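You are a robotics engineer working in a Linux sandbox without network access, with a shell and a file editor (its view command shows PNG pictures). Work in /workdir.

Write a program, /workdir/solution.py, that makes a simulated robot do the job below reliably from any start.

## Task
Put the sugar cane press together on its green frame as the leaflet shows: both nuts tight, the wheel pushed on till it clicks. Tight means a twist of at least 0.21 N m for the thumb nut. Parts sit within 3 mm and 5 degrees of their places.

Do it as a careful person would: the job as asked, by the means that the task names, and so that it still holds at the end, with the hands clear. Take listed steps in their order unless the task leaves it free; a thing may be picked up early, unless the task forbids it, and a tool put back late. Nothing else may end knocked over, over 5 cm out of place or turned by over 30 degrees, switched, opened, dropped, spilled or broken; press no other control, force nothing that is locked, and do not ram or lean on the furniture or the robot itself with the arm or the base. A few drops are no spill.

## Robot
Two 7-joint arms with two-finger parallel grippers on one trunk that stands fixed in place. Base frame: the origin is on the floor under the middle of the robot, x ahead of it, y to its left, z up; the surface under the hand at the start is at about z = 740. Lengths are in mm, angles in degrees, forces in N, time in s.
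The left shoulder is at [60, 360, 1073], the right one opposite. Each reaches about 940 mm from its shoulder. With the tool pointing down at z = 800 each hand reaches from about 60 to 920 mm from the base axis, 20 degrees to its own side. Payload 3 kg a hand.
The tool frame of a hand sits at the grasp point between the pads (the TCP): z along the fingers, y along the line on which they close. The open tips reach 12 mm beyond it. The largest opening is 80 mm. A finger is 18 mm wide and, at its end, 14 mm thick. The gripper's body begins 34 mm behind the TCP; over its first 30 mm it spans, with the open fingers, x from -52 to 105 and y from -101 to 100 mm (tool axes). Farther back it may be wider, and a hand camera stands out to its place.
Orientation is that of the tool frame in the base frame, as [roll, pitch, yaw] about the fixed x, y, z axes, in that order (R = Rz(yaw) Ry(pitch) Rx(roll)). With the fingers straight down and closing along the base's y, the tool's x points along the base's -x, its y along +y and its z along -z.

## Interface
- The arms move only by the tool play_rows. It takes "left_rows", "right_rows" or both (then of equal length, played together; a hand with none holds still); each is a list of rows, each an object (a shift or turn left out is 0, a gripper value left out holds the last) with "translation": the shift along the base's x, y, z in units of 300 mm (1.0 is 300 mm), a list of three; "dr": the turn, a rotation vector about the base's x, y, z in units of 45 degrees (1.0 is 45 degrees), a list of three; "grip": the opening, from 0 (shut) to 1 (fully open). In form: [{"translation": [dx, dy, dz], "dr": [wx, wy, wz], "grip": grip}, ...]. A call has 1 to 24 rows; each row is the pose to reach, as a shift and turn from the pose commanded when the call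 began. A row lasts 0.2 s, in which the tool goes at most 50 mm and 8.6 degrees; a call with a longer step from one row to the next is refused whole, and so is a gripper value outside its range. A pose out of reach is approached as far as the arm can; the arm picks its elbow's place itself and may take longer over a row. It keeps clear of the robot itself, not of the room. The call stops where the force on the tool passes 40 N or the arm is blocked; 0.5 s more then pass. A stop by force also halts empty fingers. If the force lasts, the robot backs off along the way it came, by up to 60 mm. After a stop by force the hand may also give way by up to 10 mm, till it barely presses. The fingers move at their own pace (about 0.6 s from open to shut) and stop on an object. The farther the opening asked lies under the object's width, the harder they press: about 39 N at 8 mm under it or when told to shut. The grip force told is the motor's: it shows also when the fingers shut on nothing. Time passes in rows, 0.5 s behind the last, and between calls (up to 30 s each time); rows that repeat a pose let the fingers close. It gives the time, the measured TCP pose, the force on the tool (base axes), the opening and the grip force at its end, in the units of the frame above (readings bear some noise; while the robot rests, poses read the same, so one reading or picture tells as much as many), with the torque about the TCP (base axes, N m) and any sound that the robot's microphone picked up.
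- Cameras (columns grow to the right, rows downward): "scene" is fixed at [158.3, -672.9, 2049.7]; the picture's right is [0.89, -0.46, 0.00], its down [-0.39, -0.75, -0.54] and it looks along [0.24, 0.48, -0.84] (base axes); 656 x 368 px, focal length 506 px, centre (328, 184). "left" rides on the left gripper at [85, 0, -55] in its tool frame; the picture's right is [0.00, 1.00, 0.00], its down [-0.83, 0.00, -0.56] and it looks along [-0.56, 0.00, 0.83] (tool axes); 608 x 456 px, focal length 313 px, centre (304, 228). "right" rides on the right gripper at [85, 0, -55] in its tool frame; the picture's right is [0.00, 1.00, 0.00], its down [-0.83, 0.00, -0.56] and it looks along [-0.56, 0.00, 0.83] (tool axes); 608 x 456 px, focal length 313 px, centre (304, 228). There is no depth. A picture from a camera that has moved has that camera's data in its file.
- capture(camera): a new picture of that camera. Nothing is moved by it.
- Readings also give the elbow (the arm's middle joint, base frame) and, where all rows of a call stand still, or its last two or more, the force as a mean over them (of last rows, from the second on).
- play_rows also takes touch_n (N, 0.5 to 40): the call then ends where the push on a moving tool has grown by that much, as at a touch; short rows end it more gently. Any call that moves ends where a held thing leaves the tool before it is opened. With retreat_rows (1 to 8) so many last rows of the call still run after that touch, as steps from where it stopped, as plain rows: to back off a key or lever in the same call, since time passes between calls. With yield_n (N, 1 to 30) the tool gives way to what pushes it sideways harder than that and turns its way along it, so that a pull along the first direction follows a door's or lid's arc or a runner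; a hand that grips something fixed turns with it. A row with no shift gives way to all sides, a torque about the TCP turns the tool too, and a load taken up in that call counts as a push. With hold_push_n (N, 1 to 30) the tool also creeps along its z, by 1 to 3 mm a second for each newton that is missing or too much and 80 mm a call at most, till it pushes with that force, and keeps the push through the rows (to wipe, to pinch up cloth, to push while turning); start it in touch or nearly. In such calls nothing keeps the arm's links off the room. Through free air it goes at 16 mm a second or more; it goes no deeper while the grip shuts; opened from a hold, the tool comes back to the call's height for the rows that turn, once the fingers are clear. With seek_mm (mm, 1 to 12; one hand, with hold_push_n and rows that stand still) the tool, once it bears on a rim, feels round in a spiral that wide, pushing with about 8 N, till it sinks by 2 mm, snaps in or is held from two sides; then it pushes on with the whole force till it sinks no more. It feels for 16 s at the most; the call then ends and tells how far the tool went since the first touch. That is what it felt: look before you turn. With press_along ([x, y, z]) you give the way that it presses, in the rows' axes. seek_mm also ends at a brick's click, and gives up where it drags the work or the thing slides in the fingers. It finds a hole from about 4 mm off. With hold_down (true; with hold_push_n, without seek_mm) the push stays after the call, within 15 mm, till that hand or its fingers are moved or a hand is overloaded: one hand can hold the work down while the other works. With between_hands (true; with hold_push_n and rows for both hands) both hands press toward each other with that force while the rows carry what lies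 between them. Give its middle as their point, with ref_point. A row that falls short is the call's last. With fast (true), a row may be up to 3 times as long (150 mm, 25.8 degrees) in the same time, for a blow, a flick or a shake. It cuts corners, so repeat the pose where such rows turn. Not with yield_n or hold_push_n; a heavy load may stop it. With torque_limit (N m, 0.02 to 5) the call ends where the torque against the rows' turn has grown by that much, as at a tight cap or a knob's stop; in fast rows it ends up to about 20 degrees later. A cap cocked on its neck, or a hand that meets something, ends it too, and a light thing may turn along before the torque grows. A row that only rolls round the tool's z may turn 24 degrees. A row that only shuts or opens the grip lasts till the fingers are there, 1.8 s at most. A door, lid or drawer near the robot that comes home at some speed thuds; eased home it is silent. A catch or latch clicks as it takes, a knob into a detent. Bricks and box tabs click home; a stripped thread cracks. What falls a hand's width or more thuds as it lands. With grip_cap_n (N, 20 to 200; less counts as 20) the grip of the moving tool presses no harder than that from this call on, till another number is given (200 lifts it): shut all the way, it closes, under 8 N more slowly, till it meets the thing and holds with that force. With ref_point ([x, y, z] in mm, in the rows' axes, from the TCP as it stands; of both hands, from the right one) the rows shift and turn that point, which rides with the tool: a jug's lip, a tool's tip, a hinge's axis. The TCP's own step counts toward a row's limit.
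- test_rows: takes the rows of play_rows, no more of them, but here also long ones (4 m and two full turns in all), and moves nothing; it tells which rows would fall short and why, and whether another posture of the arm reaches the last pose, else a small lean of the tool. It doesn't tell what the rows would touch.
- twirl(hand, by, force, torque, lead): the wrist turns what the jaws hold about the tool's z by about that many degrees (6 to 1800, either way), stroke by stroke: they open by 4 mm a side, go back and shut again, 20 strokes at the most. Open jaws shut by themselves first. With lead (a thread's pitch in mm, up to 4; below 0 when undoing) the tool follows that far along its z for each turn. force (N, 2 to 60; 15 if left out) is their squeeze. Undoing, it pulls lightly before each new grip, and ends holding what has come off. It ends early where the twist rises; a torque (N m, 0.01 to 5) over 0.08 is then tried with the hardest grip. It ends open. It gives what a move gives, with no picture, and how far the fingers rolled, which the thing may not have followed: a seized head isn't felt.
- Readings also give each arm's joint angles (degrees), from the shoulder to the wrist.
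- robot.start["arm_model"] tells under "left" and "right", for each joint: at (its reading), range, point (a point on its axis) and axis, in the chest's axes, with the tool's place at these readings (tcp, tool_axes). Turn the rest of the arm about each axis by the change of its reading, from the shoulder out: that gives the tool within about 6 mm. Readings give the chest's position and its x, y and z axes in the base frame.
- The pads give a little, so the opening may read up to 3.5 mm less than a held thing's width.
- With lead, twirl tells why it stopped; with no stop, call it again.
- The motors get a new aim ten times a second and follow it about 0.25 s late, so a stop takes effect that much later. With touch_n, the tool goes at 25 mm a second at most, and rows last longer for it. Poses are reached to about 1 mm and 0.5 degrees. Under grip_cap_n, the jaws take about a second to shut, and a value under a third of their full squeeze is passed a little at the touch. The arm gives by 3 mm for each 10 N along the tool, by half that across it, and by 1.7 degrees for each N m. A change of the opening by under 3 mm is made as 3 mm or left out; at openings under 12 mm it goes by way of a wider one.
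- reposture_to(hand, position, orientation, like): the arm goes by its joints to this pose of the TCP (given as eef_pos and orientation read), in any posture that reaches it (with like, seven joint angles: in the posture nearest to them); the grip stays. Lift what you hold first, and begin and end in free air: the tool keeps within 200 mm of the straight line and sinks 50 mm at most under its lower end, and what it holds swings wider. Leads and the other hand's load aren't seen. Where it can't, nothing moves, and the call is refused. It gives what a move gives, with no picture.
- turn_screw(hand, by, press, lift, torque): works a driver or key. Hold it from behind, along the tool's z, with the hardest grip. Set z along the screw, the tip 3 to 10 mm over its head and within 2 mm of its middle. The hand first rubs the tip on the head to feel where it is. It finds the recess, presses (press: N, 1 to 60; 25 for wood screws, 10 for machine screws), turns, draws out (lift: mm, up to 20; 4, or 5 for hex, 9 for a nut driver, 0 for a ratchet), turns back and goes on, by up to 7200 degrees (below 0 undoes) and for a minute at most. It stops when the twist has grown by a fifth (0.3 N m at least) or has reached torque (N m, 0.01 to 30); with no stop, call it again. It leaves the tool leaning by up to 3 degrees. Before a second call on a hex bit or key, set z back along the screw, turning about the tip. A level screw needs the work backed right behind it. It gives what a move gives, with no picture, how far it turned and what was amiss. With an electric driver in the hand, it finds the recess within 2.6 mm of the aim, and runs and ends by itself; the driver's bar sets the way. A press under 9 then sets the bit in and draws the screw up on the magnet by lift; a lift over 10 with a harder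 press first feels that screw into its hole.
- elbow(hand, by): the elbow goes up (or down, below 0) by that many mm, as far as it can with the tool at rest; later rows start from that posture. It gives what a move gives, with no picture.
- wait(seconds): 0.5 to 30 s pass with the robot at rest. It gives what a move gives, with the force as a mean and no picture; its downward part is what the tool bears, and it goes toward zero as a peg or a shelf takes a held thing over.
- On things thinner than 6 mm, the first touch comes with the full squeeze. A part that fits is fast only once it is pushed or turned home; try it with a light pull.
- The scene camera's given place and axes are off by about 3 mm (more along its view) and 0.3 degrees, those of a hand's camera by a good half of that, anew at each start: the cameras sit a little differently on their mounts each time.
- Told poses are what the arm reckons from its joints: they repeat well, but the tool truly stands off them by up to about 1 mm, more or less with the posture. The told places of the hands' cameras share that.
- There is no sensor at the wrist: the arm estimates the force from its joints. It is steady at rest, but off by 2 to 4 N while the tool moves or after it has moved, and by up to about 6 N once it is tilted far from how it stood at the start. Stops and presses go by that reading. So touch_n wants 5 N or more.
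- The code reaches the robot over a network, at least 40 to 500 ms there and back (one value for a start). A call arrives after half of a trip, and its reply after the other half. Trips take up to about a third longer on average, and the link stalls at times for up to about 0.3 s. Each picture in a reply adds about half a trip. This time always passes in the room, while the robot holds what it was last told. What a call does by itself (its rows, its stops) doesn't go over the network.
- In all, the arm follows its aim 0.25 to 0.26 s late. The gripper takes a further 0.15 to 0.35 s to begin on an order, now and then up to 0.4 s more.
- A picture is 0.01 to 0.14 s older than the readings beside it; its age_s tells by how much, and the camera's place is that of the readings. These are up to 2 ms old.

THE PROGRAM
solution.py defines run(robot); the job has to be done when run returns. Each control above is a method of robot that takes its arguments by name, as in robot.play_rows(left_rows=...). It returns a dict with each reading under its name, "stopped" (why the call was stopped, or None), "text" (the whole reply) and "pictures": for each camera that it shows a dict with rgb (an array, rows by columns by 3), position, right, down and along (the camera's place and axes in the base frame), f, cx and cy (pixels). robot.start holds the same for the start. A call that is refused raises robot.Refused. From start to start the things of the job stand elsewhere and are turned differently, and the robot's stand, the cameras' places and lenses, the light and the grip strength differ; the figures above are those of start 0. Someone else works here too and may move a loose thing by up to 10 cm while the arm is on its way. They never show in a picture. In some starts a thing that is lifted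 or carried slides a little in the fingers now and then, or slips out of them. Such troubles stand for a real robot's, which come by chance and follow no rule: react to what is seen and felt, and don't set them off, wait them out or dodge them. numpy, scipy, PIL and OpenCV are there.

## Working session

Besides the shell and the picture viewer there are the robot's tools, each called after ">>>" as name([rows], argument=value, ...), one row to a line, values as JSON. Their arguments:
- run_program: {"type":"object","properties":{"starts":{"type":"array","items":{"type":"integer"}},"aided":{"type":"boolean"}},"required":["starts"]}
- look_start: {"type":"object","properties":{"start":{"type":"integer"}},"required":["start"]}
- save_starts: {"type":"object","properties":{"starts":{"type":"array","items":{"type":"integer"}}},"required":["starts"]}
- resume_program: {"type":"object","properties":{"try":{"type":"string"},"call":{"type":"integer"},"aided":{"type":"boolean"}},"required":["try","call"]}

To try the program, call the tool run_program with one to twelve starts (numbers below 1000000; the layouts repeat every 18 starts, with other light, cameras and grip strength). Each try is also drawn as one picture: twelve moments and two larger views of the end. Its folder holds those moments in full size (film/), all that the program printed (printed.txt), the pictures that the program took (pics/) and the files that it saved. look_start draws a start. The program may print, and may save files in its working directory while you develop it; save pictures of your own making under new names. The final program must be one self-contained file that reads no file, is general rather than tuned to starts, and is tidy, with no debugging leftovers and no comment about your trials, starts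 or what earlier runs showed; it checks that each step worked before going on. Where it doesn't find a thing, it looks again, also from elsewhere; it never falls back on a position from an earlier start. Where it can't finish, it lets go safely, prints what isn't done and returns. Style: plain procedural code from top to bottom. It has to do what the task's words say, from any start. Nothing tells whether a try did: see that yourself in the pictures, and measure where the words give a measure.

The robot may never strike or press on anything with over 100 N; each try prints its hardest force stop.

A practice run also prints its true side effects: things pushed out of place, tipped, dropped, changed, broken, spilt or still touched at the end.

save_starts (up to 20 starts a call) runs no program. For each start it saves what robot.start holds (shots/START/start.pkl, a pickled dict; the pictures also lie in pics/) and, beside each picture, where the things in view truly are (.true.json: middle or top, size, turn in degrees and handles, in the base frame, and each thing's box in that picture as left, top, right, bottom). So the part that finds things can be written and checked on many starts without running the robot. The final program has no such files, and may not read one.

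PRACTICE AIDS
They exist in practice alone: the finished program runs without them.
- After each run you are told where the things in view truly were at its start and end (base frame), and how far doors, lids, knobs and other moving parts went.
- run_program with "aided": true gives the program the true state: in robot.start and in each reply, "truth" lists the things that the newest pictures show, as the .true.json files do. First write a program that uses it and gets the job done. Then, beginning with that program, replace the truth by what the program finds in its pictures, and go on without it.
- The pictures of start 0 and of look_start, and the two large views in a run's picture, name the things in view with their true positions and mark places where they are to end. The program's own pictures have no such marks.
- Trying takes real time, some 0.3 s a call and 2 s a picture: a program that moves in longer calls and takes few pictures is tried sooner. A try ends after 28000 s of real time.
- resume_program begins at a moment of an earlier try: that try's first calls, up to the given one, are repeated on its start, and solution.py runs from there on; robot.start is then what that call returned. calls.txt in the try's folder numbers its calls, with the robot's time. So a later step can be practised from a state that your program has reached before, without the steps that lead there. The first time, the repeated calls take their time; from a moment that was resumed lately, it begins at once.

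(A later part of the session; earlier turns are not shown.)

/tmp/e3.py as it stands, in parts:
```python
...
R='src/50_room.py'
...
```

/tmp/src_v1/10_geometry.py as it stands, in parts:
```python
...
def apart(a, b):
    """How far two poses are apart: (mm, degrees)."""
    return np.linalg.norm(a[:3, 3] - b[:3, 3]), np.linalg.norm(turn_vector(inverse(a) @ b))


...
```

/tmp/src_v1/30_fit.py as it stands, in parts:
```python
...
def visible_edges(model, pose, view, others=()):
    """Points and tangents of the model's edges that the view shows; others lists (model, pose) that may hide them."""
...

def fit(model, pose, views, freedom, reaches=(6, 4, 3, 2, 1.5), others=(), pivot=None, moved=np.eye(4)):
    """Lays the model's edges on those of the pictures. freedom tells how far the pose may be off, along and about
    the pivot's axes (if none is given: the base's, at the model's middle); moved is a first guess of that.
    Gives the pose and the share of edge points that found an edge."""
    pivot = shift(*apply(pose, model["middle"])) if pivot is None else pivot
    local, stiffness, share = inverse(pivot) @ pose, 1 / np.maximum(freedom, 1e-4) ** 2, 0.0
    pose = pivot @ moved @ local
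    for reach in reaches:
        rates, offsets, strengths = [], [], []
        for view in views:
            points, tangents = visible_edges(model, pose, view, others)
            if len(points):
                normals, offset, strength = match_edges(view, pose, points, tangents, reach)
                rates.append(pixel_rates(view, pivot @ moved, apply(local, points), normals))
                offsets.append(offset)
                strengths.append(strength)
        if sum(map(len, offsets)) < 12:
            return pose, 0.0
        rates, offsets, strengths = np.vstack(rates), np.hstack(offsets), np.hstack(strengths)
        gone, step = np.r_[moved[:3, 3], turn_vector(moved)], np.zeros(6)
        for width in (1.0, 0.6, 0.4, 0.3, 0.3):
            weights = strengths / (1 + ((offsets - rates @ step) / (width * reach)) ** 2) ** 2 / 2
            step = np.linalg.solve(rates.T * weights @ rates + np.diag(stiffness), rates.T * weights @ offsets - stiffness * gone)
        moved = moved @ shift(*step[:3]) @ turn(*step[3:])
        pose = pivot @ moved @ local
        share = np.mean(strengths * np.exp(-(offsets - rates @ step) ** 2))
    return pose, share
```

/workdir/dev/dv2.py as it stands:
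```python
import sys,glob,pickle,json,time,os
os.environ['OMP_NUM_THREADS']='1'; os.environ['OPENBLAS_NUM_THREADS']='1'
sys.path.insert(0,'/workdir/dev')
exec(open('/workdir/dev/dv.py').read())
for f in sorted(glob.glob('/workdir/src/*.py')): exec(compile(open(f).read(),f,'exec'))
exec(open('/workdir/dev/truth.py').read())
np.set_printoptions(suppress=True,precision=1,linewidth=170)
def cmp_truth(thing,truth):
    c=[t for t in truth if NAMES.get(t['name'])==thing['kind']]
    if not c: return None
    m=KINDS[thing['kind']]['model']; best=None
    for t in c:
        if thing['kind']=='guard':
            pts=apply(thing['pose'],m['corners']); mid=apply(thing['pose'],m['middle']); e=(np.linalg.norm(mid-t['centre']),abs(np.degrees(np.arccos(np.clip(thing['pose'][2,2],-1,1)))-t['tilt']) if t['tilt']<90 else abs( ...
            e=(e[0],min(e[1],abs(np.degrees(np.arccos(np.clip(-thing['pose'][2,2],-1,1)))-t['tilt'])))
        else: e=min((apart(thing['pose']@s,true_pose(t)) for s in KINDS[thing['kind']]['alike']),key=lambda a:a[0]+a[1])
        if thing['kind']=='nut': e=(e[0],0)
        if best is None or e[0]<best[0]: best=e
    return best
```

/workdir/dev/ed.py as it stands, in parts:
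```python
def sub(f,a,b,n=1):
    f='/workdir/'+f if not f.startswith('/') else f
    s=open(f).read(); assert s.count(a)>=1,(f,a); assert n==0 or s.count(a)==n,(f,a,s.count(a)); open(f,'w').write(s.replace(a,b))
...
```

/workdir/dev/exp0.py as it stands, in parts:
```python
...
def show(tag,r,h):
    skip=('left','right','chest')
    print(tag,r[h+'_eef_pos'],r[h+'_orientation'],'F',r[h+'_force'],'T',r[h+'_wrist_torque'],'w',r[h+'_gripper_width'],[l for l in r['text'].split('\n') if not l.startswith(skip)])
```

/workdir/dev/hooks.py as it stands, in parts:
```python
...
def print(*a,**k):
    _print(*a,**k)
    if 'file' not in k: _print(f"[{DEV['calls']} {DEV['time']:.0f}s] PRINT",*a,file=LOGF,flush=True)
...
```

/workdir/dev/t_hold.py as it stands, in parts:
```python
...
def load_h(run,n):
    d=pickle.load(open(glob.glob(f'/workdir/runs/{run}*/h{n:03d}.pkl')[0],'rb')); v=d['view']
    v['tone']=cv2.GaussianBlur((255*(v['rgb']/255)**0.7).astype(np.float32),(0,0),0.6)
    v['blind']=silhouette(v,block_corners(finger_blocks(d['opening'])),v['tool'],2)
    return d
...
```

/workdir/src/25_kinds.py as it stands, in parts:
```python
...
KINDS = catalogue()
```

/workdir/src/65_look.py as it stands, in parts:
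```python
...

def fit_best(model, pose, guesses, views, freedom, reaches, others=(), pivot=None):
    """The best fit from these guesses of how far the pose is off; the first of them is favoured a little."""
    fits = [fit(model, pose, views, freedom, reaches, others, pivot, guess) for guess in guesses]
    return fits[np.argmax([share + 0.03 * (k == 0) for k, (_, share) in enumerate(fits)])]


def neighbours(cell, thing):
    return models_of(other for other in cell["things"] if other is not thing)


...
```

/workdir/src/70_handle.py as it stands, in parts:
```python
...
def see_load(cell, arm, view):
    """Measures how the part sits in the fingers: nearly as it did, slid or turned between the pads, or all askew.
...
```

```bash
cd /workdir && cat src/70_handle.py src/90_run.py; cat dev/hooks.py dev/build.py dev/sm.sh
```

```text
# ---------------------------------------------------------------- picking parts up and fitting them

NUT_PITCH, NUT_TRAVEL = 1.25, 8.0
NUT_TORQUES = (0.4, 0.4, 0.4, 0.33, 0.27, 0.27)


def see_load(cell, arm, view):
    """Measures how the part sits in the fingers: nearly as it did, slid or turned between the pads, or all askew.
    Tells whether the picture shows it there."""
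    thing, tool = arm["load"], view["tool"]
    model, held, others = KINDS[thing["kind"]]["model"], tool @ arm["hold"], neighbours(cell, thing)
    near = [np.eye(4), shift(x=2), shift(x=-2), shift(z=3), turn(y=4), turn(y=-4)]
    slid = [shift(x, 0, z) @ turn(y=a) for x, z, a in box((-5, 0, 5), (-4, 2, 8), range(-28, 29, 7))] + [turn(z=a) for a in range(-18, 19, 6)]
    askew = [shift(z=z) @ turn(*angles) for z in (0, 6) for angles in box((-12, 0, 12), range(-48, 49, 8), (-12, 0, 12))]
    pose, share = held, fit(model, held, [view], np.zeros(6), (2,), others)[1]
    for guesses, freedom, gain, least in ((near, (0.7, 0.2, 0.7, 0.3, 1, 0.3), 0.08, 0), (slid, (2, 0.3, 2, 1, 6, 3), 0.12, 2.5),
                                          (askew, (5, 3, 5, 10, 15, 10), 0.2, 2.5)):
        if guesses is not askew or share < 0.35:
            other, other_share = fit_best(model, held, guesses, [view], np.array(freedom), (10, 7, 4, 3, 2), others, tool)
            if other_share > share + gain and max(apart(other, pose)) > least:
                pose, share = other, other_share
    LOGFIT(cell, "hold", thing, pose, share, view, arm)  #dbg
    arm["in_sight"] = share > 0.27
    if arm["in_sight"]:
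        arm["hold"], thing["pose"] = inverse(tool) @ pose, pose
    return arm["in_sight"]


def check_load(cell, arm):
    """Looks at the part in the fingers, and gives the view. If it can't be made out there, that is a setback."""
    view = look(cell, arm)
    if not see_load(cell, arm, view):
        raise Setback(f"the {arm['load']['kind']} does not sit in the fingers as it should")
    return view


def see_frame(cell, view, spot):
    """How the frame appears shifted in this view, near this spot: that takes out the errors of the arm and its camera."""
    frame = cell["frame"]
    pose, share = fit(KINDS["frame"]["model"], frame["pose"], [view], np.array([2, 2, 1.5, 0.25, 0.25, 0.3]), (8, 5, 3, 2, 1.5),
                      neighbours(cell, frame), shift(*spot))
    LOGFRAME(cell, pose, share, view, spot)  #dbg
    return pose @ inverse(frame["pose"]) if share > 0.15 else np.eye(4)


def close_on(cell, arm, thing, grip):
    set_jaws(cell, arm, 0)
    if not max(1, grip["width"] - 4.5) < arm["opening"] < grip["width"] + 4:
        set_jaws(cell, arm, grip["openings"][0][0])
        slide(cell, arm, arm["now"] @ shift(z=-50))
        raise Setback(f"the fingers missed the {thing['kind']}")
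    arm.update(load=thing, grip=grip, hold=inverse(grip["pose"]), in_sight=True)


def let_go(cell, arm, opening, back):
    arm["load"] = None
    set_jaws(cell, arm, opening)
    slide(cell, arm, arm["now"] @ shift(z=-back))


def pick_up(cell, station):
    arm, thing = station["arm"], station["thing"]
    planned, views = thing["pose"], []
    on_part = inverse(planned) @ station["tool"]
    make_way_for(cell, arm)
    set_jaws(cell, arm, station["opening"])
    travel(cell, arm, station["backed"])
    for back in (32, 0):
        views.append(look(cell, arm))
        if not (find_again(cell, thing, views[-1:]) and find_again(cell, thing, views)):
            lose(cell, thing, "is not where it was")
        if max(apart(planned, thing["pose"])) > 12:
            raise Setback(f"the {thing['kind']} has shifted")
        creep(cell, arm, thing["pose"] @ on_part @ shift(z=-back))
    close_on(cell, arm, thing, station["grip"])
    thing["came_from"], begin = thing["pose"], arm["now"]
    if slide(cell, arm, shift(*LIFT[0]) @ begin, 8):
        slide(cell, arm, begin, 10, touch_n=7)
        let_go(cell, arm, station["opening"], station["back"])
        raise Setback(f"the {thing['kind']} is caught on something")
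    check_load(cell, arm)


def hand_over(cell, plan):
    giver, taker, meeting = plan["pick"]["arm"], plan["put"]["arm"], plan["meeting"]
    thing, grip = giver["load"], plan["put"]["grip"]
    set_jaws(cell, taker, grip["openings"][0][0])
    travel(cell, giver, meeting["give"])
    check_load(cell, giver)
    travel(cell, taker, meeting["backed"])
    check_load(cell, giver)
    goal = thing["pose"] @ plan["pick"]["grip"]["pose"] @ meeting["between"]
    look(cell, taker)
    for back in (45, 0):
        creep(cell, taker, goal @ shift(z=-back))
    close_on(cell, taker, thing, grip)
    let_go(cell, giver, plan["pick"]["opening"], 70)
    check_load(cell, taker)
    make_way_for(cell, taker)


def put_aside(cell, station):
    """Sets the held part down. If it isn't known how it sits in the fingers, the hand feels its way all the way down."""
    arm, place = station["arm"], station["place"] @ station["same"]
    thing = arm["load"]
    travel(cell, arm, station["lifted"])
    if see_load(cell, arm, look(cell, arm)):
        creep(cell, arm, shift(z=10) @ place @ inverse(arm["hold"]))
    slide(cell, arm, shift(z=-2) @ place @ inverse(arm["hold"]), 1.2 if arm["in_sight"] else 3, touch_n=5)
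    let_go(cell, arm, station["opening"], station["back"])
    thing.update(pose=place, fallen=thing["fallen"] and bool(place[2, :3] @ KINDS[thing["kind"]]["rests"][0][2, :3] < 0.9))
    if not find_again(cell, thing, [look(cell, arm)]):
        cell["fallen"].add(thing["kind"])
        lose(cell, thing, "is not where it was put")


def line_up(cell, arm, place, offset):
    """Brings the held part to this offset from its place, by the camera. Gives the tool pose that will have it in its place."""
    for _ in range(4):
        home = see_frame(cell, check_load(cell, arm), place[:3, 3] + offset * (0, 0.5, 0.5)) @ place @ inverse(arm["hold"])
        off, askew = apart(shift(*offset) @ home, arm["now"])
        if off < 0.35 and askew < 0.6:
            break
        creep(cell, arm, shift(*offset) @ home)
        if off < 1 and askew < 1.2:
            break
    return home


def feel_in(cell, arm, home, out):
    """Slides the held part in, giving way sideways if it catches. Gives how far it stays short of its place."""
    for options in (dict(touch_n=7), dict(touch_n=14, yield_n=4)):
        slide(cell, arm, shift(*-0.7 * out) @ home, 3, **options)
        off = (arm["now"] - home)[:3, 3]
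        LOG("short", off @ out, off)  #dbg
        if off @ out < 4:
            break
        home = shift(*off - (off @ out) * out) @ home
    return off @ out


def tilt_in(cell, arm, seat, same):
    """Starts the guard into its channel by one lower corner: tilted, over against that side's stop, and upright again."""
    for y, z, tilt in ((5, 64, 6), (5, 53.3, 6), (-4, 53.3, 6), (-3, 42, 0)):
        pose = seat @ shift(-1, y, z - 50) @ turn(x=tilt) @ shift(z=50) @ same
        slide(cell, arm, pose @ inverse(arm["hold"]), 3, touch_n=10)


def lay_flat(cell, arm, seat):
    """Loosens the grip on the tilted strainer, and leads its tab to the middle with the nearer fingertip."""
    arm["load"] = None
    set_jaws(cell, arm, 18)
    x, _, z = min(apply(inverse(seat) @ arm["now"], box((0,), (-9, 9), (12,))), key=lambda tip: tip[0])
    slide(cell, arm, shift(*seat[:3, :3] @ (-3.9 - x, 0, 25 - z)) @ arm["now"], 2, touch_n=7)


def tighten(cell, arm, nut):
    """Lets the nut settle on its stud, where it has this pose, and turns it down. Tells whether it has got tight."""
    arm["load"], turned = None, 0.0
    set_jaws(cell, arm, arm["opening"] + 7)
    top = nut @ arm["grip"]["pose"] @ shift(z=-2.5)
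    slide(cell, arm, top, 3, touch_n=7)
    for torque in NUT_TORQUES:
        reply = command(cell, arm, "twirl", hand=arm["hand"], by=1800, force=35, torque=torque, lead=NUT_PITCH)
        if "torque" in (reply["stopped"] or ""):
            return True
        turned += abs(reply["fingers rolled"])
        due = top @ shift(z=min(NUT_PITCH * turned / 360, NUT_TRAVEL))
        slide(cell, arm, shift(*(due - arm["now"])[:3, 3]) @ arm["now"], 3, touch_n=7)
    return False


def click_on(cell, arm, out, clicks):
    """Pushes the wheel straight on, harder each time, till there is one more click. Tells whether there was."""
    for push in (18, 30, 30):
        if cell["clicks"] == clicks:
            command(cell, arm, "play_rows", **{arm["hand"] + "_rows": [{}] * 15}, hold_push_n=push, press_along=list(-out))
    for _ in range(3):
        if cell["clicks"] == clicks and slide(cell, arm, shift(*-4 * out) @ arm["now"], 0.3):
            break
    return cell["clicks"] > clicks


def fit_in(cell, station, seat):
    """Brings the held part into its seat, makes it fast if it has to be, lets go of it and checks that it sits there."""
    arm, place, seat = station["arm"], station["place"] @ station["same"], cell["frame"]["pose"] @ seat
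    thing, name, out = arm["load"], arm["load"]["kind"], seat[:3, 2]
    stops = [seat[:3, :3] @ stop for stop in KINDS[name]["stops"]]
    travel(cell, arm, station["lifted"])
    home = line_up(cell, arm, place, stops[0])
    for stop in stops[1:]:
        creep(cell, arm, shift(*stop) @ home)
    home = line_up(cell, arm, place, stops[-1])
    seen_seat, clicks, fast = home @ arm["hold"] @ inverse(place) @ seat, cell["clicks"], True
    if name == "guard":
        tilt_in(cell, arm, seen_seat, station["same"])
    if feel_in(cell, arm, home, out) > (9 if name == "nut" else 4):
        for stop in stops[::-1]:
            slide(cell, arm, shift(*stop) @ home, 8)
        raise Setback(f"the {name} did not go in")
    if name == "strainer":
        lay_flat(cell, arm, seen_seat)
    if name == "nut":
        fast = tighten(cell, arm, home @ arm["hold"])
    if name == "wheel":
        fast = click_on(cell, arm, out, clicks)
    LOG("fast", fast)  #dbg
    EXTRA(cell, arm)  #dbg
    let_go(cell, arm, station["opening"], 50)
    thing["pose"] = place if name == "wheel" else seat @ station["same"]
    check_seat(cell, arm, thing, out)
    if not fast:
        cell["doubts"].append(f"the {name} is in its place but did not prove to be fast")


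def check_seat(cell, arm, thing, out):
    """Looks whether the part has the pose that it should have by now; if it seems not to, from above as well."""
    model, wanted, views = KINDS[thing["kind"]]["model"], thing["pose"], [look(cell, arm)]
    guesses = [shift(*height * out) for height in (0, 4, 9, 16)]
    for more in ((), (20, 0), (40, -40 * arm["side"])):
        views += look_down(cell, arm, *wanted[:2, 3], 380, *more) if more else []
        seen = [dict(view, pose=inverse(see_frame(cell, view, wanted[:3, 3])) @ view["pose"]) for view in views]
        pose, share = fit_best(model, wanted, guesses, seen, np.ones(6), (6, 4, 3, 2, 1.5), neighbours(cell, thing))
        LOGFIT(cell, "seat", thing, pose, share, seen[-1])  #dbg
        if share > 0.3 and close(pose, wanted):
            thing["seated"] = True
            return
    cell["fallen"].add(thing["kind"])
    lose(cell, thing, "is not in its place")


def close(pose, wanted):
    off, askew = apart(pose, wanted)
    return off < 3 and askew < 5


# ---------------------------------------------------------------- the job

ATTEMPTS = 10


def set_up(robot):
    start = robot.start
    cell = dict(robot=robot, arms={}, things=[], fallen=set(), clicks=0, doubts=[], table=dict(z=740.0, low=(200, -520), high=(900, 520)))
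    for hand, (x, y) in zip(HANDS, ((380, 470), (380, -380))):
        arm = cell["arms"][hand] = read_arm(start, hand)
        arm.update(posture=np.array(start[hand + "_joint angles"]), opening=start[hand + "_gripper_width"], now=told_pose(start, hand),
                   load=None, failures=[], mount_error=find_mount_error([start["pictures"][hand]]))
        arm["home"] = solve_arm(arm, (shift(x, y, 1300) @ DOWN)[None], arm["posture"][None])[0][0]
    return cell


def carry_out(cell, plan, seat=None):
    """Picks a part up and seats it or puts it aside. Grips that fail with the part still at hand are shunned after that."""
    LOGPLAN(cell, plan)  #dbg
    try:
        pick_up(cell, plan["pick"])
        if "meeting" in plan:
            hand_over(cell, plan)
        if "aside" in plan:
            put_aside(cell, plan["put"])
        else:
            fit_in(cell, plan["put"], seat)
    except Setback:
        for station in [] if cell["lost"]["kind"] else [plan["pick"], plan["put"]]:
            station["arm"]["failures"].append((station["thing"]["kind"], station["grip"]["number"]))
        raise


def clear_the_way(cell, name):
    """Moves parts of later steps that lie badly to a free place, while they can be got at."""
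    for thing in loose_things(cell, set(PARTS) - {name}):
        if "lies_badly" not in thing:
            thing["lies_badly"] = lies_badly(cell, thing)
        plan = thing["lies_badly"] and park_plan(cell, thing)
        if plan:
            carry_out(cell, plan)
            thing["lies_badly"] = False


def put_down(cell, arm):
    put = held_plan(cell, arm)
    if not put:
        raise Setback(f"there is no place to put the {arm['load']['kind']} down")
    put_aside(cell, put)


def try_step(cell, name, seat, attempt):
    """One try at getting a part into its seat, from whatever state the last try has left."""
    for arm in cell["arms"].values():
        if arm["load"]:
            make_way_for(cell, arm)
            put = arm["load"]["kind"] == name and arm["in_sight"] and attempt % 3 and held_plan(cell, arm, seat)
            if put:
                return fit_in(cell, put, seat)
            put_down(cell, arm)
    if cell["lost"]["kind"] or not loose_things(cell, [name]):
        look_for(cell, cell["lost"]["kind"] or name, attempt)
    for thing in loose_things(cell, {name} - {"nut", "wheel"}):
        if any(close(thing["pose"], cell["frame"]["pose"] @ seat @ same) for same in KINDS[name]["alike"]):
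            return thing.update(seated=True)
    clear_the_way(cell, name)
    things = loose_things(cell, [name])
    if not things:
        raise Setback(f"the {name} is not to be seen")
    things = [thing for thing in things if thing["fallen"]] or things
    plan = seat_plan(cell, things, seat)
    righting = things[0]["fallen"] and (not plan or "meeting" in plan) and name != "guard" and park_plan(cell, things[0], 1)
    if plan and not righting:
        return carry_out(cell, plan, seat)
    for thing in sorted(loose_things(cell, PARTS), key=lambda thing: apart(thing["pose"], things[0]["pose"])[0])[:3]:
        plan = righting or park_plan(cell, thing)
        if plan:
            carry_out(cell, plan)
            raise Setback(f"the {name} could not be fitted from where it lay")
    lose(cell, things[0], "is out of reach")


def do_step(cell, name, seat):
    for attempt in range(ATTEMPTS):
        try:
            try_step(cell, name, seat, attempt)
            return True
        except Setback as setback:
            print(f"Setback: {setback}.")
    return False


def rest_arms(cell):
    """Puts down what the hands still hold, and takes them clear."""
    for arm in arms_in_turn(cell) * 2:
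        try:
            if arm["load"]:
                put_down(cell, arm)
            travel(cell, arm, arm["home"])
        except Setback as setback:
            print(f"Setback: {setback}.")


def run(robot):
    cell, steps = set_up(robot), list(STEPS)
    try:
        survey(cell)
        while steps and do_step(cell, *steps[0]):
            steps.pop(0)
    except Setback as setback:
        print(f"Setback: {setback}.")
    rest_arms(cell)
    for doubt in cell["doubts"]:
        print(f"Not sure: {doubt}.")
    print("Not done: " + ", ".join(name for name, _ in steps) + "." if steps else "All parts of the press are in their places.")


# ---- dev hooks
import pickle, time, traceback, os, re
np.set_printoptions(suppress=True,precision=1,linewidth=200)
DEV=dict(truth={},n=0,calls=0,t0=time.process_time(),time=0)
NAMES={'juice pan':'pan','strainer':'strainer','plain roller':'plain roller','drive roller':'drive roller','bronze bearing':'bronze bearing','nylon bearing':'nylon bearing','finger guard':'guard','top plate':'top plate','thumb nut':'nut','hand wheel':'wheel','roller rest':'rest','guard stand':'stand','leaflet':'leaflet'}
LOGF=open('log.txt','w')
def LOG(*a): print(f"[{DEV['calls']} {DEV['time']:.0f}s]",*[round(float(x),2) if isinstance(x,(float,np.floating)) else x for x in a],file=LOGF,flush=True)
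def LOGCALL(cell,arm,control,arguments,r):
    DEV['time']=r['time_s']; h=arm['hand']
    snd=[l for l in r['text'].split('\n') if 'sound' in l.lower() or 'heard' in l.lower()]
    extra={k:v for k,v in arguments.items() if not k.endswith('_rows') and k not in('position','orientation','like','hand')}
    if r['stopped'] or snd or control not in('play_rows','reposture_to') or 'hold_push_n' in extra:
        LOG(' !',control,h,extra,r['stopped'],snd,'F',r[h+'_force'],'w',r[h+'_gripper_width'], r.get('fingers rolled',''),r[h+'_eef_pos'] if control=='twirl' or 'hold_push_n' in extra else '')
    elif VERBOSE: LOG('  ',control,h,extra,r[h+'_eef_pos'],'F',r[h+'_force'],'w',r[h+'_gripper_width'],np.round(r[h+'_joint angles']))
def LOGLOOK(cell,arm,view): view['id']=DEV['calls']
def truth_of(thing,pose):
    mid=apply(pose,KINDS[thing['kind']]['model']['middle'])
    c=[t for t in DEV.get('now',[]) if NAMES.get(t['name'])==thing['kind']]
    if not c: return ''
    t=min(c,key=lambda t:np.linalg.norm(mid-t['centre'])); return f"true{np.array(t['centre'])-mid} tilt{t['tilt']}"
def draw(view,items,name):
    im=cv2.resize((255*(view['rgb']/255.)**.7).astype(np.uint8),None,fx=1.5,fy=1.5,interpolation=cv2.INTER_CUBIC)
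    for (m,T,others),col in zip(items,[(255,0,255),(0,255,255)]):
        for u,v in (project(view,apply(T,visible_edges(m,T,view,others)[0]))+.5)*1.5-.5: cv2.circle(im,(int(round(u)),int(round(v))),1,col,-1)
    cv2.imwrite(name,im[::-1,::-1,::-1],[cv2.IMWRITE_JPEG_QUALITY,85])
def LOGFIT(cell,tag,thing,pose,share,view,arm=None):
    if tag=='found': return LOG(tag,thing['kind'],pose[:3,3],share)
    if arm: d=inverse(view['tool'])@pose@inverse(arm['hold']); d=np.r_[d[:3,3],turn_vector(d)]
    else: d=np.r_[pose[:3,3]-thing['pose'][:3,3],turn_vector(pose@inverse(thing['pose']))]
    LOG(' ',tag,thing['kind'],d,share,truth_of(thing,pose))
    view.setdefault('items',[]).insert(0,(KINDS[thing['kind']]['model'],pose,[] if arm else neighbours(cell,thing)))
    draw(view,view['items'],f"v{view['id']:03d}.jpg")
    if arm: pickle.dump(dict(view={k:view[k] for k in('tool','pose','f','centre','rgb')},opening=arm['opening'],kind=thing['kind'],hold=arm['hold'],pose=pose,things=[dict(t) for t in cell['things']]),open(f"h{view['id']:03d}.pkl",'wb')) if SAVE else None
def LOGFRAME(cell,pose,share,view,spot):
    d=pose@inverse(cell['frame']['pose']); LOG('   frame',apply(d,spot)-spot,turn_vector(d).round(2),share)
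    view.setdefault('items',[]).append((KINDS['frame']['model'],pose,neighbours(cell,cell['frame']))); draw(view,view['items'],f"v{view['id']:03d}.jpg")
def desc(s): return f"{s['arm']['hand'][0]}#{s['grip']['number']} c{s['cost']:.1f} o{s['opening']-s['grip']['width']:.0f} b{s['back']} t{np.degrees(np.arccos(-s['tool'][2,2].clip(-1,1))):.0f}"
def LOGPLAN(cell,p): LOG('PLAN',p['pick']['thing']['kind'],desc(p['pick']),'HAND' if 'meeting' in p else 'ASIDE' if 'aside' in p else '>',desc(p['put']),f"cpu{time.process_time()-DEV['t0']:.0f}")
def CHECKPOINT(cell,loc):
    pickle.dump(dict(cell={k:v for k,v in cell.items() if k!='robot'},loc={k:v for k,v in loc.items() if k!='cell'}),open(f"c{DEV['calls']:03d}.pkl",'wb'))
def EXTRA(cell,arm): pass
def LOGOFFER(spot,offers): pass
def LOGLOST(cell,arm,thing):
    p=(arm['now']@arm['hold'])[:3,3]; LOG('LOST',thing['kind'],'from pick',p-thing['came_from'][:3,3],'in frame',apply(inverse(cell['frame']['pose']),p))
def LOGRUMMAGE(cell,name,views):
    DEV['t1']=time.process_time()
    pickle.dump(dict(name=name,views=[{k:v[k] for k in('tool','pose','f','centre','rgb','blind','id')} for v in views],known=[{k:t[k] for k in('kind','pose','seated','fallen')} for t in cell['things']],table=cell['table'],lost_at=cell['lost']['pose'][:3,3],truth=DEV.get('all',[]),
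      arms={h:{k:v for k,v in a.items() if k!='load'} for h,a in cell['arms'].items()}),open(f"r{DEV['calls']:03d}.pkl",'wb'))
def LOGFOUND(cell,name,views):
    t=cell['things'][-1]; dt=f"{time.process_time()-DEV['t1']:.0f}s"
    if missing(cell,[name]) and t['kind']!=name: return LOG('RUMMAGE',name,'NONE',dt)
    L=inverse(cell['frame']['pose'])@t['pose']; DEV['now']=DEV.get('all',[])
    LOG('RUMMAGE',name,L[:3,3],'up',L[2,:3],t['merit'],truth_of(t,t['pose']),dt)
    for v in views[:4]: draw(v,[(KINDS[name]['model'],t['pose'],neighbours(cell,t))],f"v{v['id']:03d}.jpg")
class Stop(BaseException): pass
def STOP(cell): raise Stop()
class Spy:
    def __init__(s,robot): s.r=robot; s.start=robot.start; s.Refused=robot.Refused
    def __getattr__(s,name):
        def call(**kw):
            try: r=getattr(s.r,name)(**kw)
            except s.Refused as e:
                LOG(' ! refused',name,str(e)[:60],{k:np.round(v).tolist() if k!='hand' else v for k,v in kw.items() if 'rows' not in k},'at',{h:np.round(DEV['r'][h+'_joint angles']).tolist() for h in HANDS}); raise
            if name!='capture': DEV['r']=r
            DEV['calls']+=1
            if name=='capture' and 'truth' in r:
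                DEV['now']=r['truth']; names={t['name'] for t in r['truth']}; DEV['all']=r['truth']+[t for t in DEV.get('all',[]) if t['name'] not in names]
            return r
        return call
_print=print
def print(*a,**k):
    _print(*a,**k)
    if 'file' not in k: _print(f"[{DEV['calls']} {DEV['time']:.0f}s] PRINT",*a,file=LOGF,flush=True)
VERBOSE=False; SAVE=True
_run=run
def run(robot):
    try: _run(Spy(robot))
    except Stop: pass
    except Exception: traceback.print_exc(file=__import__('sys').stdout)
    LOG('END cpu',time.process_time()-DEV['t0'])
import sys,glob
src=''.join(open(f).read() for f in sorted(glob.glob('/workdir/src/*.py')))
if sys.argv[1:]==['final']: src=''.join(l for l in src.splitlines(True) if not l.rstrip().endswith('#dbg'))
else:
    src+=open('/workdir/dev/hooks.py').read()
    for extra in sys.argv[1:]: src+='\n'+(open(extra).read() if extra.endswith('.py') else extra)+'\n'
compile(src,'solution.py','exec'); open('/workdir/solution.py','w').write(src); print(len(src.splitlines()),'lines')
#!/bin/bash
# sm.sh RUN : short summary of what went other than planned
for d in /workdir/runs/$1*; do echo "== $(basename $d)"; awk '/PLAN/{p=$0; next} /PRINT|LOST|RUMM|touched|refused|fast False|DROP|thud|crack|short +([4-9]|[1-9][0-9])|blocked|passed/{if(p!=""){print p; p=""} print}' $d/log.txt | sed -e 's/; the commanded pose.*\] F/ F/; s/stopped in //; s/play_rows //; s/PRINT Setback: //; s/ o[0-9]* b[0-9]*//g; s/ cpu[0-9]*//' | cut -c1-${2:-120}; done
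```

```bash
cd /workdir && cat dev/t_hold.py; head -60 runs/023_start63/log.txt | cut -c1-170; grep -n "hold pan" runs/023_start71/log.txt | head
```

```text
import sys,pickle,glob
sys.path.insert(0,'/workdir/dev')
from dv2 import *
def load_h(run,n):
    d=pickle.load(open(glob.glob(f'/workdir/runs/{run}*/h{n:03d}.pkl')[0],'rb')); v=d['view']
    v['tone']=cv2.GaussianBlur((255*(v['rgb']/255)**0.7).astype(np.float32),(0,0),0.6)
    v['blind']=silhouette(v,block_corners(finger_blocks(d['opening'])),v['tool'],2)
    return d
def ov(view,items,sc=2,crop=None):
    im=cv2.resize((255*(view['rgb']/255.)**.7).astype(np.uint8),None,fx=sc,fy=sc,interpolation=cv2.INTER_CUBIC)
    for (m,T),col in zip(items,[(255,0,255),(0,255,255),(255,255,0)]):
        for u,v in (project(view,apply(T,visible_edges(m,T,view)[0]))+.5)*sc-.5: cv2.circle(im,(int(round(u)),int(round(v))),1,col,-1)
    return im[::-1,::-1].copy()
[12 16s] found leaflet [872.6  17.7 739.6] 0.77
[12 16s] found guard [ 754.6 -191.9  769.5] 0.78
[12 16s] found wheel [ 492.9 -334.6  739.5] 0.74
[12 16s] found top plate [ 400.5 -137.6  739.6] 0.76
[12 16s] found strainer [465.  553.7 739.6] 0.78
[12 16s] found pan [419.5 322.9 739.7] 0.72
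[12 16s] found drive roller [647.2 348.6 775.6] 0.5
[12 16s] found plain roller [574.4 339.1 775.6] 0.4
[12 16s] found stand [ 649.8 -239.4  739.6] 0.7
[12 16s] found rest [606.3 343.4 739.8] 0.58
[12 16s] found nut [718.   14.5 739.5] 0.71
[12 16s] found bronze bearing [529.4 -93.1 739.6] 0.67
[12 16s] found nut [393.3  60.7 739.6] 0.66
[12 16s] found bronze bearing [ 357.  -278.4  739.6] 0.64
[12 16s] found nylon bearing [618.8 -92.4 739.5] 0.71
[12 16s] found nylon bearing [348.8 177.3 739.7] 0.63
[12 16s] PLAN nut l#13 c3.6 o14 b110 t15 ASIDE l#13 c8.4 o14 b110 t15 cpu74
[15 50s]   again nut [ 1.1  0.5 -0.1  0.  -0.  -0. ] 0.67 true[-1.1 -1.   0.6] tilt0
[15 50s]   again nut [ 0.   0.  -0.1  0.  -0.  -0. ] 0.67 true[-1.1 -1.   0.8] tilt0
[17 54s]   again nut [-0.2 -0.2  0.5  0.  -0.  -0.1] 0.51 true[-0.9 -0.8  0.3] tilt0
[17 54s]   again nut [ 0.1  0.1 -0.1  0.  -0.   0.2] 0.58 true[-1.  -1.   0.3] tilt0
[21 60s]   hold nut [-0.  0. -0.  0. -0.  0.] 0.4 true[-1.2 -1.7  0.4] tilt0
[30 73s]   hold nut [-0.  0.  0.  0. -0.  0.] 0.48 true[-0.3 -2.   0.9] tilt0
[35 83s]   again nut [-0.2 -0.5 -0.1 -0.   0.  -0.2] 0.66 true[-1.1 -1.6  0.4] tilt0
[35 83s] PLAN pan r#7 c3.2 o14 b110 t0 > r#7 c2.6 o14 b110 t0 cpu101
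[39 115s]   again pan [-0.1 -0.4 -0.7 -0.   0.2 -0. ] 0.86 true[-0.4  0.5  1. ] tilt0
[39 115s]   again pan [-1.4 -0.2 -0.1  0.   0.1  0.1] 0.88 true[0.9 0.7 1.1] tilt0
[41 120s]   again pan [ 0.6 -1.7 -0.1  0.   0.  -0.5] 0.1 true[ 40.3 -77.5   1.2] tilt0
[41 120s] PRINT Setback: the pan is not where it was.
[51 136s]   again strainer [ 0.9 -1.6  1.5 -0.1 -0.2 -0.2] 0.62 true[-0.9 -1.2 -1.2] tilt0
[51 136s]   again drive roller [ 0.8 -0.7 -1.2  0.  -0.  -0.1] 0.52 true[-1.6 -0.6  1.5] tilt90
[51 136s]   again plain roller [-3.6 -0.8  0.4 -0.  -0.  -3.7] 0.52 true[-1.7 -0.5 -0. ] tilt90
[51 136s]   again rest [ 1.1 -0.2  0.1 -0.1 -0.   0. ] 0.55 true[ 0.6 -1.3  0.1] tilt0
[51 136s]   again bronze bearing [-0.2 -0.4 -0.1  0.  -0.   1.7] 0.55 true[0.8 0.4 0.5] tilt0
[51 136s]   again nut [ 1.9  0.1 -0.6  0.1  0.   0.2] 0.69 true[-1.2 -0.8  1. ] tilt0
[51 136s]   again nylon bearing [ 1.2  0.   0.2 -0.1  0.   3.6] 0.65 true[-1.  -1.4  0.5] tilt0
[51 136s] found pan [462.3 243.5 740. ] 0.76
[51 136s] PLAN pan l#2 c2.6 o14 b110 t0 > l#2 c2.3 o14 b110 t0 cpu108
[54 147s]   again pan [-1.8 -0.9 -1.1 -0.3  0.5 -0.1] 0.74 true[-1.5  0.3  1.2] tilt0
[54 147s]   again pan [-0.  -0.   0.  -0.1  0.1 -0.1] 0.73 true[-1.6  0.3  1.2] tilt0
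[56 152s]   again pan [ 0.4  0.4  0.1 -0.1 -0.2  0.2] 0.7 true[-1.9 -0.1  1.1] tilt0
[56 152s]   again pan [-0.3 -0.3 -0.2 -0.1  0.1 -0.1] 0.69 true[-1.6  0.2  1.3] tilt0
[60 157s]   hold pan [ 0.6  0.2  0.2  0.2  0.2 -0. ] 0.56 true[-1.1 -0.4  1.5] tilt1
[66 165s]   hold pan [-1.5 -0.  -4.8  0.1 30.5 -0.3] 0.74 true[-1.3 -2.1 -5. ] tilt0
[66 165s]    frame [ 1.4 -0.7  0.7] [-0.  0.  0.] 0.29
[68 169s]   hold pan [ 0.1  0.   0.1  0.  -0.2  0. ] 0.77 true[-1.5 -3.6 -3. ] tilt30
[68 169s]    frame [ 0.2 -0.4  0.7] [-0.  0.  0.] 0.13
[70 172s]   hold pan [ 0.  0. -0. -0. -0. -0.] 0.76 true[-1.5 -3.2 -2.9] tilt30
[70 172s]    frame [0.7 0.3 0. ] [ 0.  0. -0.] 0.14
[72 178s]  ! play_rows left {'touch_n': 7.0} stopped in row 12 (left hand): the force on the tool changed by as much as was asked; the commanded pose now lies on the row'
[72 178s] touched [  0.2 -50.1   0.6]
[73 179s] PRINT Setback: the hand touched something on its way.
[77 214s]   hold pan [ 0.  0. -0.  0.  0. -0.] 0.72 true[-0.1 -5.3 -2.7] tilt30
[78 216s]  ! play_rows left {'touch_n': 7.0} stopped in row 4 (left hand): the force on the tool changed by as much as was asked; the commanded pose now lies on the row's
[78 216s] touched [ -7.2  -0.9 -13.8]
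[79 217s] PRINT Setback: the hand touched something on its way.
[83 221s]   hold pan [-0.1 -0.  -0.1 -0.   0.3  0. ] 0.76 true[-0.4 -4.3 -3. ] tilt30
[84 224s]  ! play_rows left {'touch_n': 7.0} stopped in row 4 (left hand): the force on the tool changed by as much as was asked; the commanded pose now lies on the row's
[84 224s] touched [ -7.7  -0.2 -13.6]
[85 225s] PRINT Setback: the hand touched something on its way.
66:[79 252s]   hold pan [-0.6 -0.2 -0.8  0.   1.9 -0.2] 0.6 true[-0.6  0.5  2.9] tilt0
67:[86 260s]   hold pan [-1.6  0.  -4.6  0.1 30.1  0.5] 0.74 true[-0.5  1.8 -2.3] tilt0
69:[88 264s]   hold pan [ 0.4 -0.   0.3 -0.  -0.7  0. ] 0.86 true[-0.6  4.2 -1.4] tilt32
71:[90 266s]   hold pan [ 0. -0.  0.  0.  0.  0.] 0.86 true[-1.   3.7 -1.3] tilt31
78:[101 292s]   hold pan [-0.   0.  -0.   0.   0.1 -0. ] 0.79 true[ 2.2 -1.6 -1.2] tilt31
82:[104 295s]   hold pan [-0.   0.  -0.   0.   0.1 -0. ] 0.8 true[ 1.7 -1.2 -0.8] tilt31
86:[107 299s]   hold pan [-0.1  0.  -0.1  0.   0.2 -0. ] 0.77 true[ 2.4 -2.  -1.5] tilt31
90:[110 303s]   hold pan [-0.1  0.  -0.1  0.   0.2 -0. ] 0.73 true[ 2.5 -1.6 -1. ] tilt30
94:[113 307s]   hold pan [ 0. -0.  0.  0. -0. -0.] 0.67 true[ 1.9 -1.8 -1.7] tilt30
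98:[116 311s]   hold pan [-0.1  0.  -0.1  0.   0.2 -0. ] 0.66 true[ 2.2 -1.8 -1.8] tilt31
```

```bash
cd /workdir && cat dev/t_plan.py dev/dv2.py; ls runs/02[2-3]*/h*.pkl | wc -l; df -h /workdir | tail -1
```

```text
exec(open('/workdir/dev/dv2.py').read())
def mkcell(i):
    d=load_survey(i); things=[dict(t,seated=False,fallen=False) for t in pickle.load(open(f'/workdir/dev/known{i}.pkl','rb'))]; F=things[0]['pose']; things[0]['seated']=True
    st=dict(d['start'])
    class R: start=st
    global find_mount_error
    find_mount_error=lambda p: np.eye(4)
    cell=set_up(R); cell.update(things=things,frame=things[0]); set_frame(cell,F)
    for a in cell['arms'].values(): a.update(at_home(a))
    return cell
def desc(s):
    return f"{s['arm']['hand'][0]}#{s['grip']['number']} c{s['cost']:.1f} t{np.degrees(np.arccos(-s['tool'][2,2].clip(-1,1))):.0f}"
def pdesc(p): return 'NONE' if not p else desc(p['pick'])+(f" HAND{p['meeting']['cost']:.1f} " if 'meeting' in p else ' > ')+desc(p['put'])
_low=low_route
def low_route(*a):
    r=_low(*a); LOW[0]=bool(r); return r
LOW=[0]
def carry(cell,arm,q0,q1,thing,grip):
    t0=time.time(); arm.update(posture=q0,now=arm_chain(arm,q0[None])[2][0],load=thing,hold=inverse(grip['pose']),opening=grip['width'])
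    qs=route(cell,arm,q1); hold=arm['hold']; arm.update(at_home(arm),load=None)
    if not qs: return 'NOWAY'
    qs=[q0]+qs; path=np.vstack([np.linspace(a,b,10) for a,b in zip(qs,qs[1:])]); T=arm_chain(arm,path)[2]@hold; m=KINDS[thing['kind']]['model']
    h=np.array([apply(t,m['corners'])[:,2].min() for t in T])-cell['table']['z']; ds=np.linalg.norm(np.diff([apply(t,m['middle']) for t in T],axis=0),axis=1)
    return f"{'' if LOW[0] else 'OLD '}n{len(qs)-1} L{ds.sum():.0f} hi{ds[h[1:]>100].sum():.0f} max{h.max():.0f} {time.time()-t0:.0f}s"
def carries(cell,p):
    a,b=p['pick'],p['put']; t=a['thing']
    if 'meeting' not in p: return carry(cell,a['arm'],a['lifted'],b['lifted'],t,a['grip'])
    m=p['meeting']; G=arm_chain(a['arm'],m['give'][None])[2][0]; take=solve_arm(b['arm'],(G@m['between'])[None],m['backed'][None])[0][0]
    return carry(cell,a['arm'],a['lifted'],m['give'],t,a['grip'])+f" @{apply(inverse(cell['frame']['pose']),G[:3,3]).round()} "+carry(cell,b['arm'],take,b['lifted'],t,b['grip'])
if __name__=='__main__':
  for i in map(int,sys.argv[1:]):
    cell=mkcell(i); out=[]; T0=time.time(); F=cell['frame']['pose']
    bad=[t for t in cell['things'] if t['kind'] in PARTS and lies_badly(cell,t)]; T1=time.time()
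    for k,(name,seat) in enumerate(STEPS):
        for t in list(bad):
            p=park_plan(cell,t)
            if p:
                out.append(f"PARK{k} {t['kind'][:6]} {pdesc(p)} {carries(cell,p)}"); bad=[b for b in bad if b is not t]; t['pose']=p['put']['place']
        loose=[t for t in cell['things'] if t['kind']==name and not t.get('seated')]
        p=seat_plan(cell,loose,seat)
        if not p:
            for t in sorted([t for t in cell['things'] if t['kind'] in PARTS and not t.get('seated')],key=lambda t:np.linalg.norm(t['pose'][:2,3]-loose[0]['pose'][:2,3]))[:3]:
                q=park_plan(cell,t)
                if q: out.append(f"CLEAR {t['kind'][:6]} {pdesc(q)} {carries(cell,q)}"); t['pose']=q['put']['place']; p=seat_plan(cell,loose,seat); break
        thing=p['pick']['thing'] if p else loose[0]; bad=[b for b in bad if b is not thing]
        c=carries(cell,p) if p else ''
        if os.environ.get('ALL') or not p or 'meeting' in p or p['pick']['cost']>7 or p['put']['cost']>(12 if 'nyl' in name else 7) or 'OLD' in c or 'NOWAY' in c or (k<2 and int(c.split('max')[1].split()[0])>100): out.append(f'{name[:6]} {pdesc(p)} {c}')
        thing.update(seated=True,pose=F@seat)
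    print(i,f'{T1-T0:.0f}+{time.time()-T1:.0f}s',('\n   ' if os.environ.get('ALL') else ' | ').join(out),flush=True)
import sys,glob,pickle,json,time,os
os.environ['OMP_NUM_THREADS']='1'; os.environ['OPENBLAS_NUM_THREADS']='1'
sys.path.insert(0,'/workdir/dev')
exec(open('/workdir/dev/dv.py').read())
for f in sorted(glob.glob('/workdir/src/*.py')): exec(compile(open(f).read(),f,'exec'))
exec(open('/workdir/dev/truth.py').read())
np.set_printoptions(suppress=True,precision=1,linewidth=170)
def cmp_truth(thing,truth):
    c=[t for t in truth if NAMES.get(t['name'])==thing['kind']]
    if not c: return None
    m=KINDS[thing['kind']]['model']; best=None
    for t in c:
        if thing['kind']=='guard':
            pts=apply(thing['pose'],m['corners']); mid=apply(thing['pose'],m['middle']); e=(np.linalg.norm(mid-t['centre']),abs(np.degrees(np.arccos(np.clip(thing['pose'][2,2],-1,1)))-t['tilt']) if t['tilt']<90 else abs(np.degrees(np.arccos(abs(thing['pose'][2,2])))-90))
            e=(e[0],min(e[1],abs(np.degrees(np.arccos(np.clip(-thing['pose'][2,2],-1,1)))-t['tilt'])))
        else: e=min((apart(thing['pose']@s,true_pose(t)) for s in KINDS[thing['kind']]['alike']),key=lambda a:a[0]+a[1])
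        if thing['kind']=='nut': e=(e[0],0)
        if best is None or e[0]<best[0]: best=e
    return best
423
/dev/vda        252G  4.2G   77G   6% /
```

```bash
cd /workdir && cat dev/ed.py && python - <<'E'
exec(open('dev/ed.py').read())
sub('src/30_fit.py',"pivot=None, moved=np.eye(4)):","pivot=None, moved=np.eye(4), expected=0):")
sub('src/30_fit.py',"Gives the pose and the share of edge points that found an edge.","Gives the pose and the share of edge points that found an edge, out of at least as many as were expected to show.")
sub('src/30_fit.py',"share = np.mean(strengths * np.exp(-(offsets - rates @ step) ** 2))","share = np.sum(strengths * np.exp(-(offsets - rates @ step) ** 2)) / max(len(offsets), expected)")
sub('src/65_look.py',"others=(), pivot=None):","others=(), pivot=None, expected=0):")
sub('src/65_look.py',"others, pivot, guess) for guess","others, pivot, guess, expected) for guess")
sub('src/70_handle.py',"""    pose, share = held, fit(model, held, [view], np.zeros(6), (2,), others)[1]
""","""    pose, share = held, fit(model, held, [view], np.zeros(6), (2,), others)[1]
    expected = 0.85 * len(visible_edges(model, held, view, others)[0])
""")
sub('src/70_handle.py',"(10, 7, 4, 3, 2), others, tool)","(10, 7, 4, 3, 2), others, tool, expected)")
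E
cat > dev/t_see.py <<'E'
exec(open('/workdir/dev/t_hold.py').read())
import re
def LOGFIT(*a): R.append(a[4])
for f in sorted(sum([glob.glob(g) for g in sys.argv[1:]],[])):
    run=f.split('/')[-2]; n=int(f[-7:-4]); d=load_h(run,n); v=d['view']
    things=d['things']; th=min([t for t in things if t['kind']==d['kind']],key=lambda t:np.linalg.norm(t['pose'][:3,3]-(v['tool']@d['hold'])[:3,3]))
    cell=dict(things=things); arm=dict(load=th,hold=d['hold']); R=[]
    see_load(cell,arm,v)
    new=v['tool']@arm['hold']; a=apart(new,d['pose']); b=apart(new,v['tool']@d['hold']); c=apart(d['pose'],v['tool']@d['hold'])
    cnt=len(visible_edges(KINDS[d['kind']]['model'],new,v,neighbours(cell,th))[0])
    if a[0]>.5 or a[1]>1 or b[0]>3 or b[1]>4 or R[0]<.33: print(run,n,d['kind'],'old move',np.round(c,1),'new move',np.round(b,1),'share %.2f'%R[0],cnt,flush=True)
E
(timeout 560 python dev/t_see.py 'runs/022*/h*.pkl' > /tmp/o1.txt 2>&1 &  timeout 560 python dev/t_see.py 'runs/023*/h*.pkl' > /tmp/o2.txt 2>&1; wait); cat /tmp/o1.txt /tmp/o2.txt
```

```text
def sub(f,a,b,n=1):
    f='/workdir/'+f if not f.startswith('/') else f
    s=open(f).read(); assert s.count(a)>=1,(f,a); assert n==0 or s.count(a)==n,(f,a,s.count(a)); open(f,'w').write(s.replace(a,b))
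def redef(f,name,new):
    import re
    f='/workdir/'+f; s=open(f).read(); a=s.index('def '+name+'('); m=re.search(r'\n\n\n(?=\S)',s[a:]); b=a+m.start()+1 if m else len(s)
    open(f,'w').write(s[:a]+new.strip('\n')+'\n'+s[b:])
Traceback (most recent call last):
  File "/workdir/dev/t_see.py", line 8, in <module>
    see_load(cell,arm,v)
    ~~~~~~~~^^^^^^^^^^^^
  File "/workdir/src/70_handle.py", line 25, in see_load
    LOGFIT(cell, "hold", thing, pose, share, view, arm)  #dbg
    ^^^^^^
NameError: name 'LOGFIT' is not defined
Traceback (most recent call last):
  File "/workdir/dev/t_see.py", line 8, in <module>
    see_load(cell,arm,v)
    ~~~~~~~~^^^^^^^^^^^^
  File "/workdir/src/70_handle.py", line 25, in see_load
    LOGFIT(cell, "hold", thing, pose, share, view, arm)  #dbg
    ^^^^^^
NameError: name 'LOGFIT' is not defined
```

```bash
cd /workdir && sed -i 's/^def LOGFIT(\*a): R.append(a\[4\])/import dv2; dv2.LOGFIT=lambda *a: R.append(a[4])/' dev/t_see.py && (timeout 560 python dev/t_see.py 'runs/022*/h*.pkl' > /tmp/o1.txt 2>&1 &  timeout 560 python dev/t_see.py 'runs/023*/h*.pkl' > /tmp/o2.txt 2>&1; wait); cat /tmp/o1.txt /tmp/o2.txt
```

```text
022_start50 241 nylon bearing old move [ 4.5 12.7] new move [ 4.5 12.7] share 0.55 96
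022_start50 243 nylon bearing old move [ 4.9 12.7] new move [ 4.9 12.7] share 0.63 108
022_start50 298 guard old move [3.1 0.9] new move [3.1 0.9] share 0.82 78
023_start63 66 pan old move [12.6 30.5] new move [0. 0.] share 0.51 85
023_start71 86 pan old move [11.9 30.1] new move [0. 0.] share 0.57 84
```

```bash
cd /workdir && grep -n "reposture" runs/023_start63/log.txt runs/023_start71/log.txt | cut -c1-260 | head; sed -n 66,84p runs/023_start71/log.txt | cut -c1-200; ls runs/023_start71 | head -50 | tr '\n' ' '; cat runs/023_start71/printed.txt | tail -8
```

```text
runs/023_start71/log.txt:23:[24 68s]  ! reposture_to right {} stopped (right hand): the held thing left the tool; the commanded pose is now the measured one [] F [-0.7, -0.9, -0.2] w 0.0  
runs/023_start71/log.txt:76:[95 285s]  ! reposture_to right {} stopped (right hand): the force on the tool passed its limit at 242 N (the readings are from after the stop); the commanded pose is now the measured one [] F [0.0, 0.0, 0.9] w 3.0  
[79 252s]   hold pan [-0.6 -0.2 -0.8  0.   1.9 -0.2] 0.6 true[-0.6  0.5  2.9] tilt0
[86 260s]   hold pan [-1.6  0.  -4.6  0.1 30.1  0.5] 0.74 true[-0.5  1.8 -2.3] tilt0
[86 260s]    frame [ 1.8 -0.2  0. ] [-0.  -0.   0.1] 0.21
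[88 264s]   hold pan [ 0.4 -0.   0.3 -0.  -0.7  0. ] 0.86 true[-0.6  4.2 -1.4] tilt32
[88 264s]    frame [ 1.2 -0.9 -0.2] [-0.  0. -0.] 0.15
[90 266s]   hold pan [ 0. -0.  0.  0.  0.  0.] 0.86 true[-1.   3.7 -1.3] tilt31
[90 266s]    frame [ 1.5 -1.  -0.2] [-0.  0.  0.] 0.14
[92 273s]  ! play_rows right {'touch_n': 7.0} stopped in row 15 (right hand): the force on the tool changed by as much as was asked; the commanded pose now lies on the row's line, as far along as the 
[92 273s] touched [-0.1 28.2  0. ]
[93 274s] PRINT Setback: the hand touched something on its way.
[95 285s]  ! reposture_to right {} stopped (right hand): the force on the tool passed its limit at 242 N (the readings are from after the stop); the commanded pose is now the measured one [] F [0.0, 0
[95 285s] PRINT Setback: the arm was stopped: stopped (right hand): the force on the tool passed its limit at 242 N (the readings are from after the stop); the commanded pose is now the measured one.
[101 292s]   hold pan [-0.   0.  -0.   0.   0.1 -0. ] 0.79 true[ 2.2 -1.6 -1.2] tilt31
[102 295s]  ! play_rows right {'touch_n': 7.0} stopped in row 4 (right hand): the force on the tool changed by as much as was asked; the commanded pose now lies on the row's line, as far along as the 
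[102 295s] touched [ -7.7   0.2 -12.3]
[103 295s] PRINT Setback: the hand touched something on its way.
[104 295s]   hold pan [-0.   0.  -0.   0.   0.1 -0. ] 0.8 true[ 1.7 -1.2 -0.8] tilt31
[105 299s]  ! play_rows right {'touch_n': 7.0} stopped in row 4 (right hand): the force on the tool changed by as much as was asked; the commanded pose now lies on the row's line, as far along as the 
[105 299s] touched [ -7.4   0.4 -12.5]
calls.txt film film.png h022.pkl h057.pkl h064.pkl h079.pkl h086.pkl h088.pkl h090.pkl h101.pkl h104.pkl h107.pkl h110.pkl h113.pkl h116.pkl h119.pkl h123.pkl log.txt pics printed.txt r034.pkl solution.py v016.jpg v018.jpg v022.jpg v027.jpg v029.jpg v031.jpg v034.jpg v037.jpg v039.jpg v044.jpg v048.jpg v051.jpg v053.jpg v057.jpg v064.jpg v069.jpg v073.jpg v075.jpg v079.jpg v086.jpg v088.jpg v090.jpg v101.jpg v104.jpg v107.jpg v110.jpg v113.jpg Setback: the hand touched something on its way.
Setback: the hand touched something on its way.
Setback: the hand touched something on its way.
Setback: the hand touched something on its way.
Setback: the hand touched something on its way.
Setback: the hand touched something on its way.
Setback: the hand touched something on its way.
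Not done: pan, strainer, plain roller, bronze bearing, bronze bearing, drive roller, nylon bearing, nylon bearing, guard, top plate, nut, nut, wheel.
```

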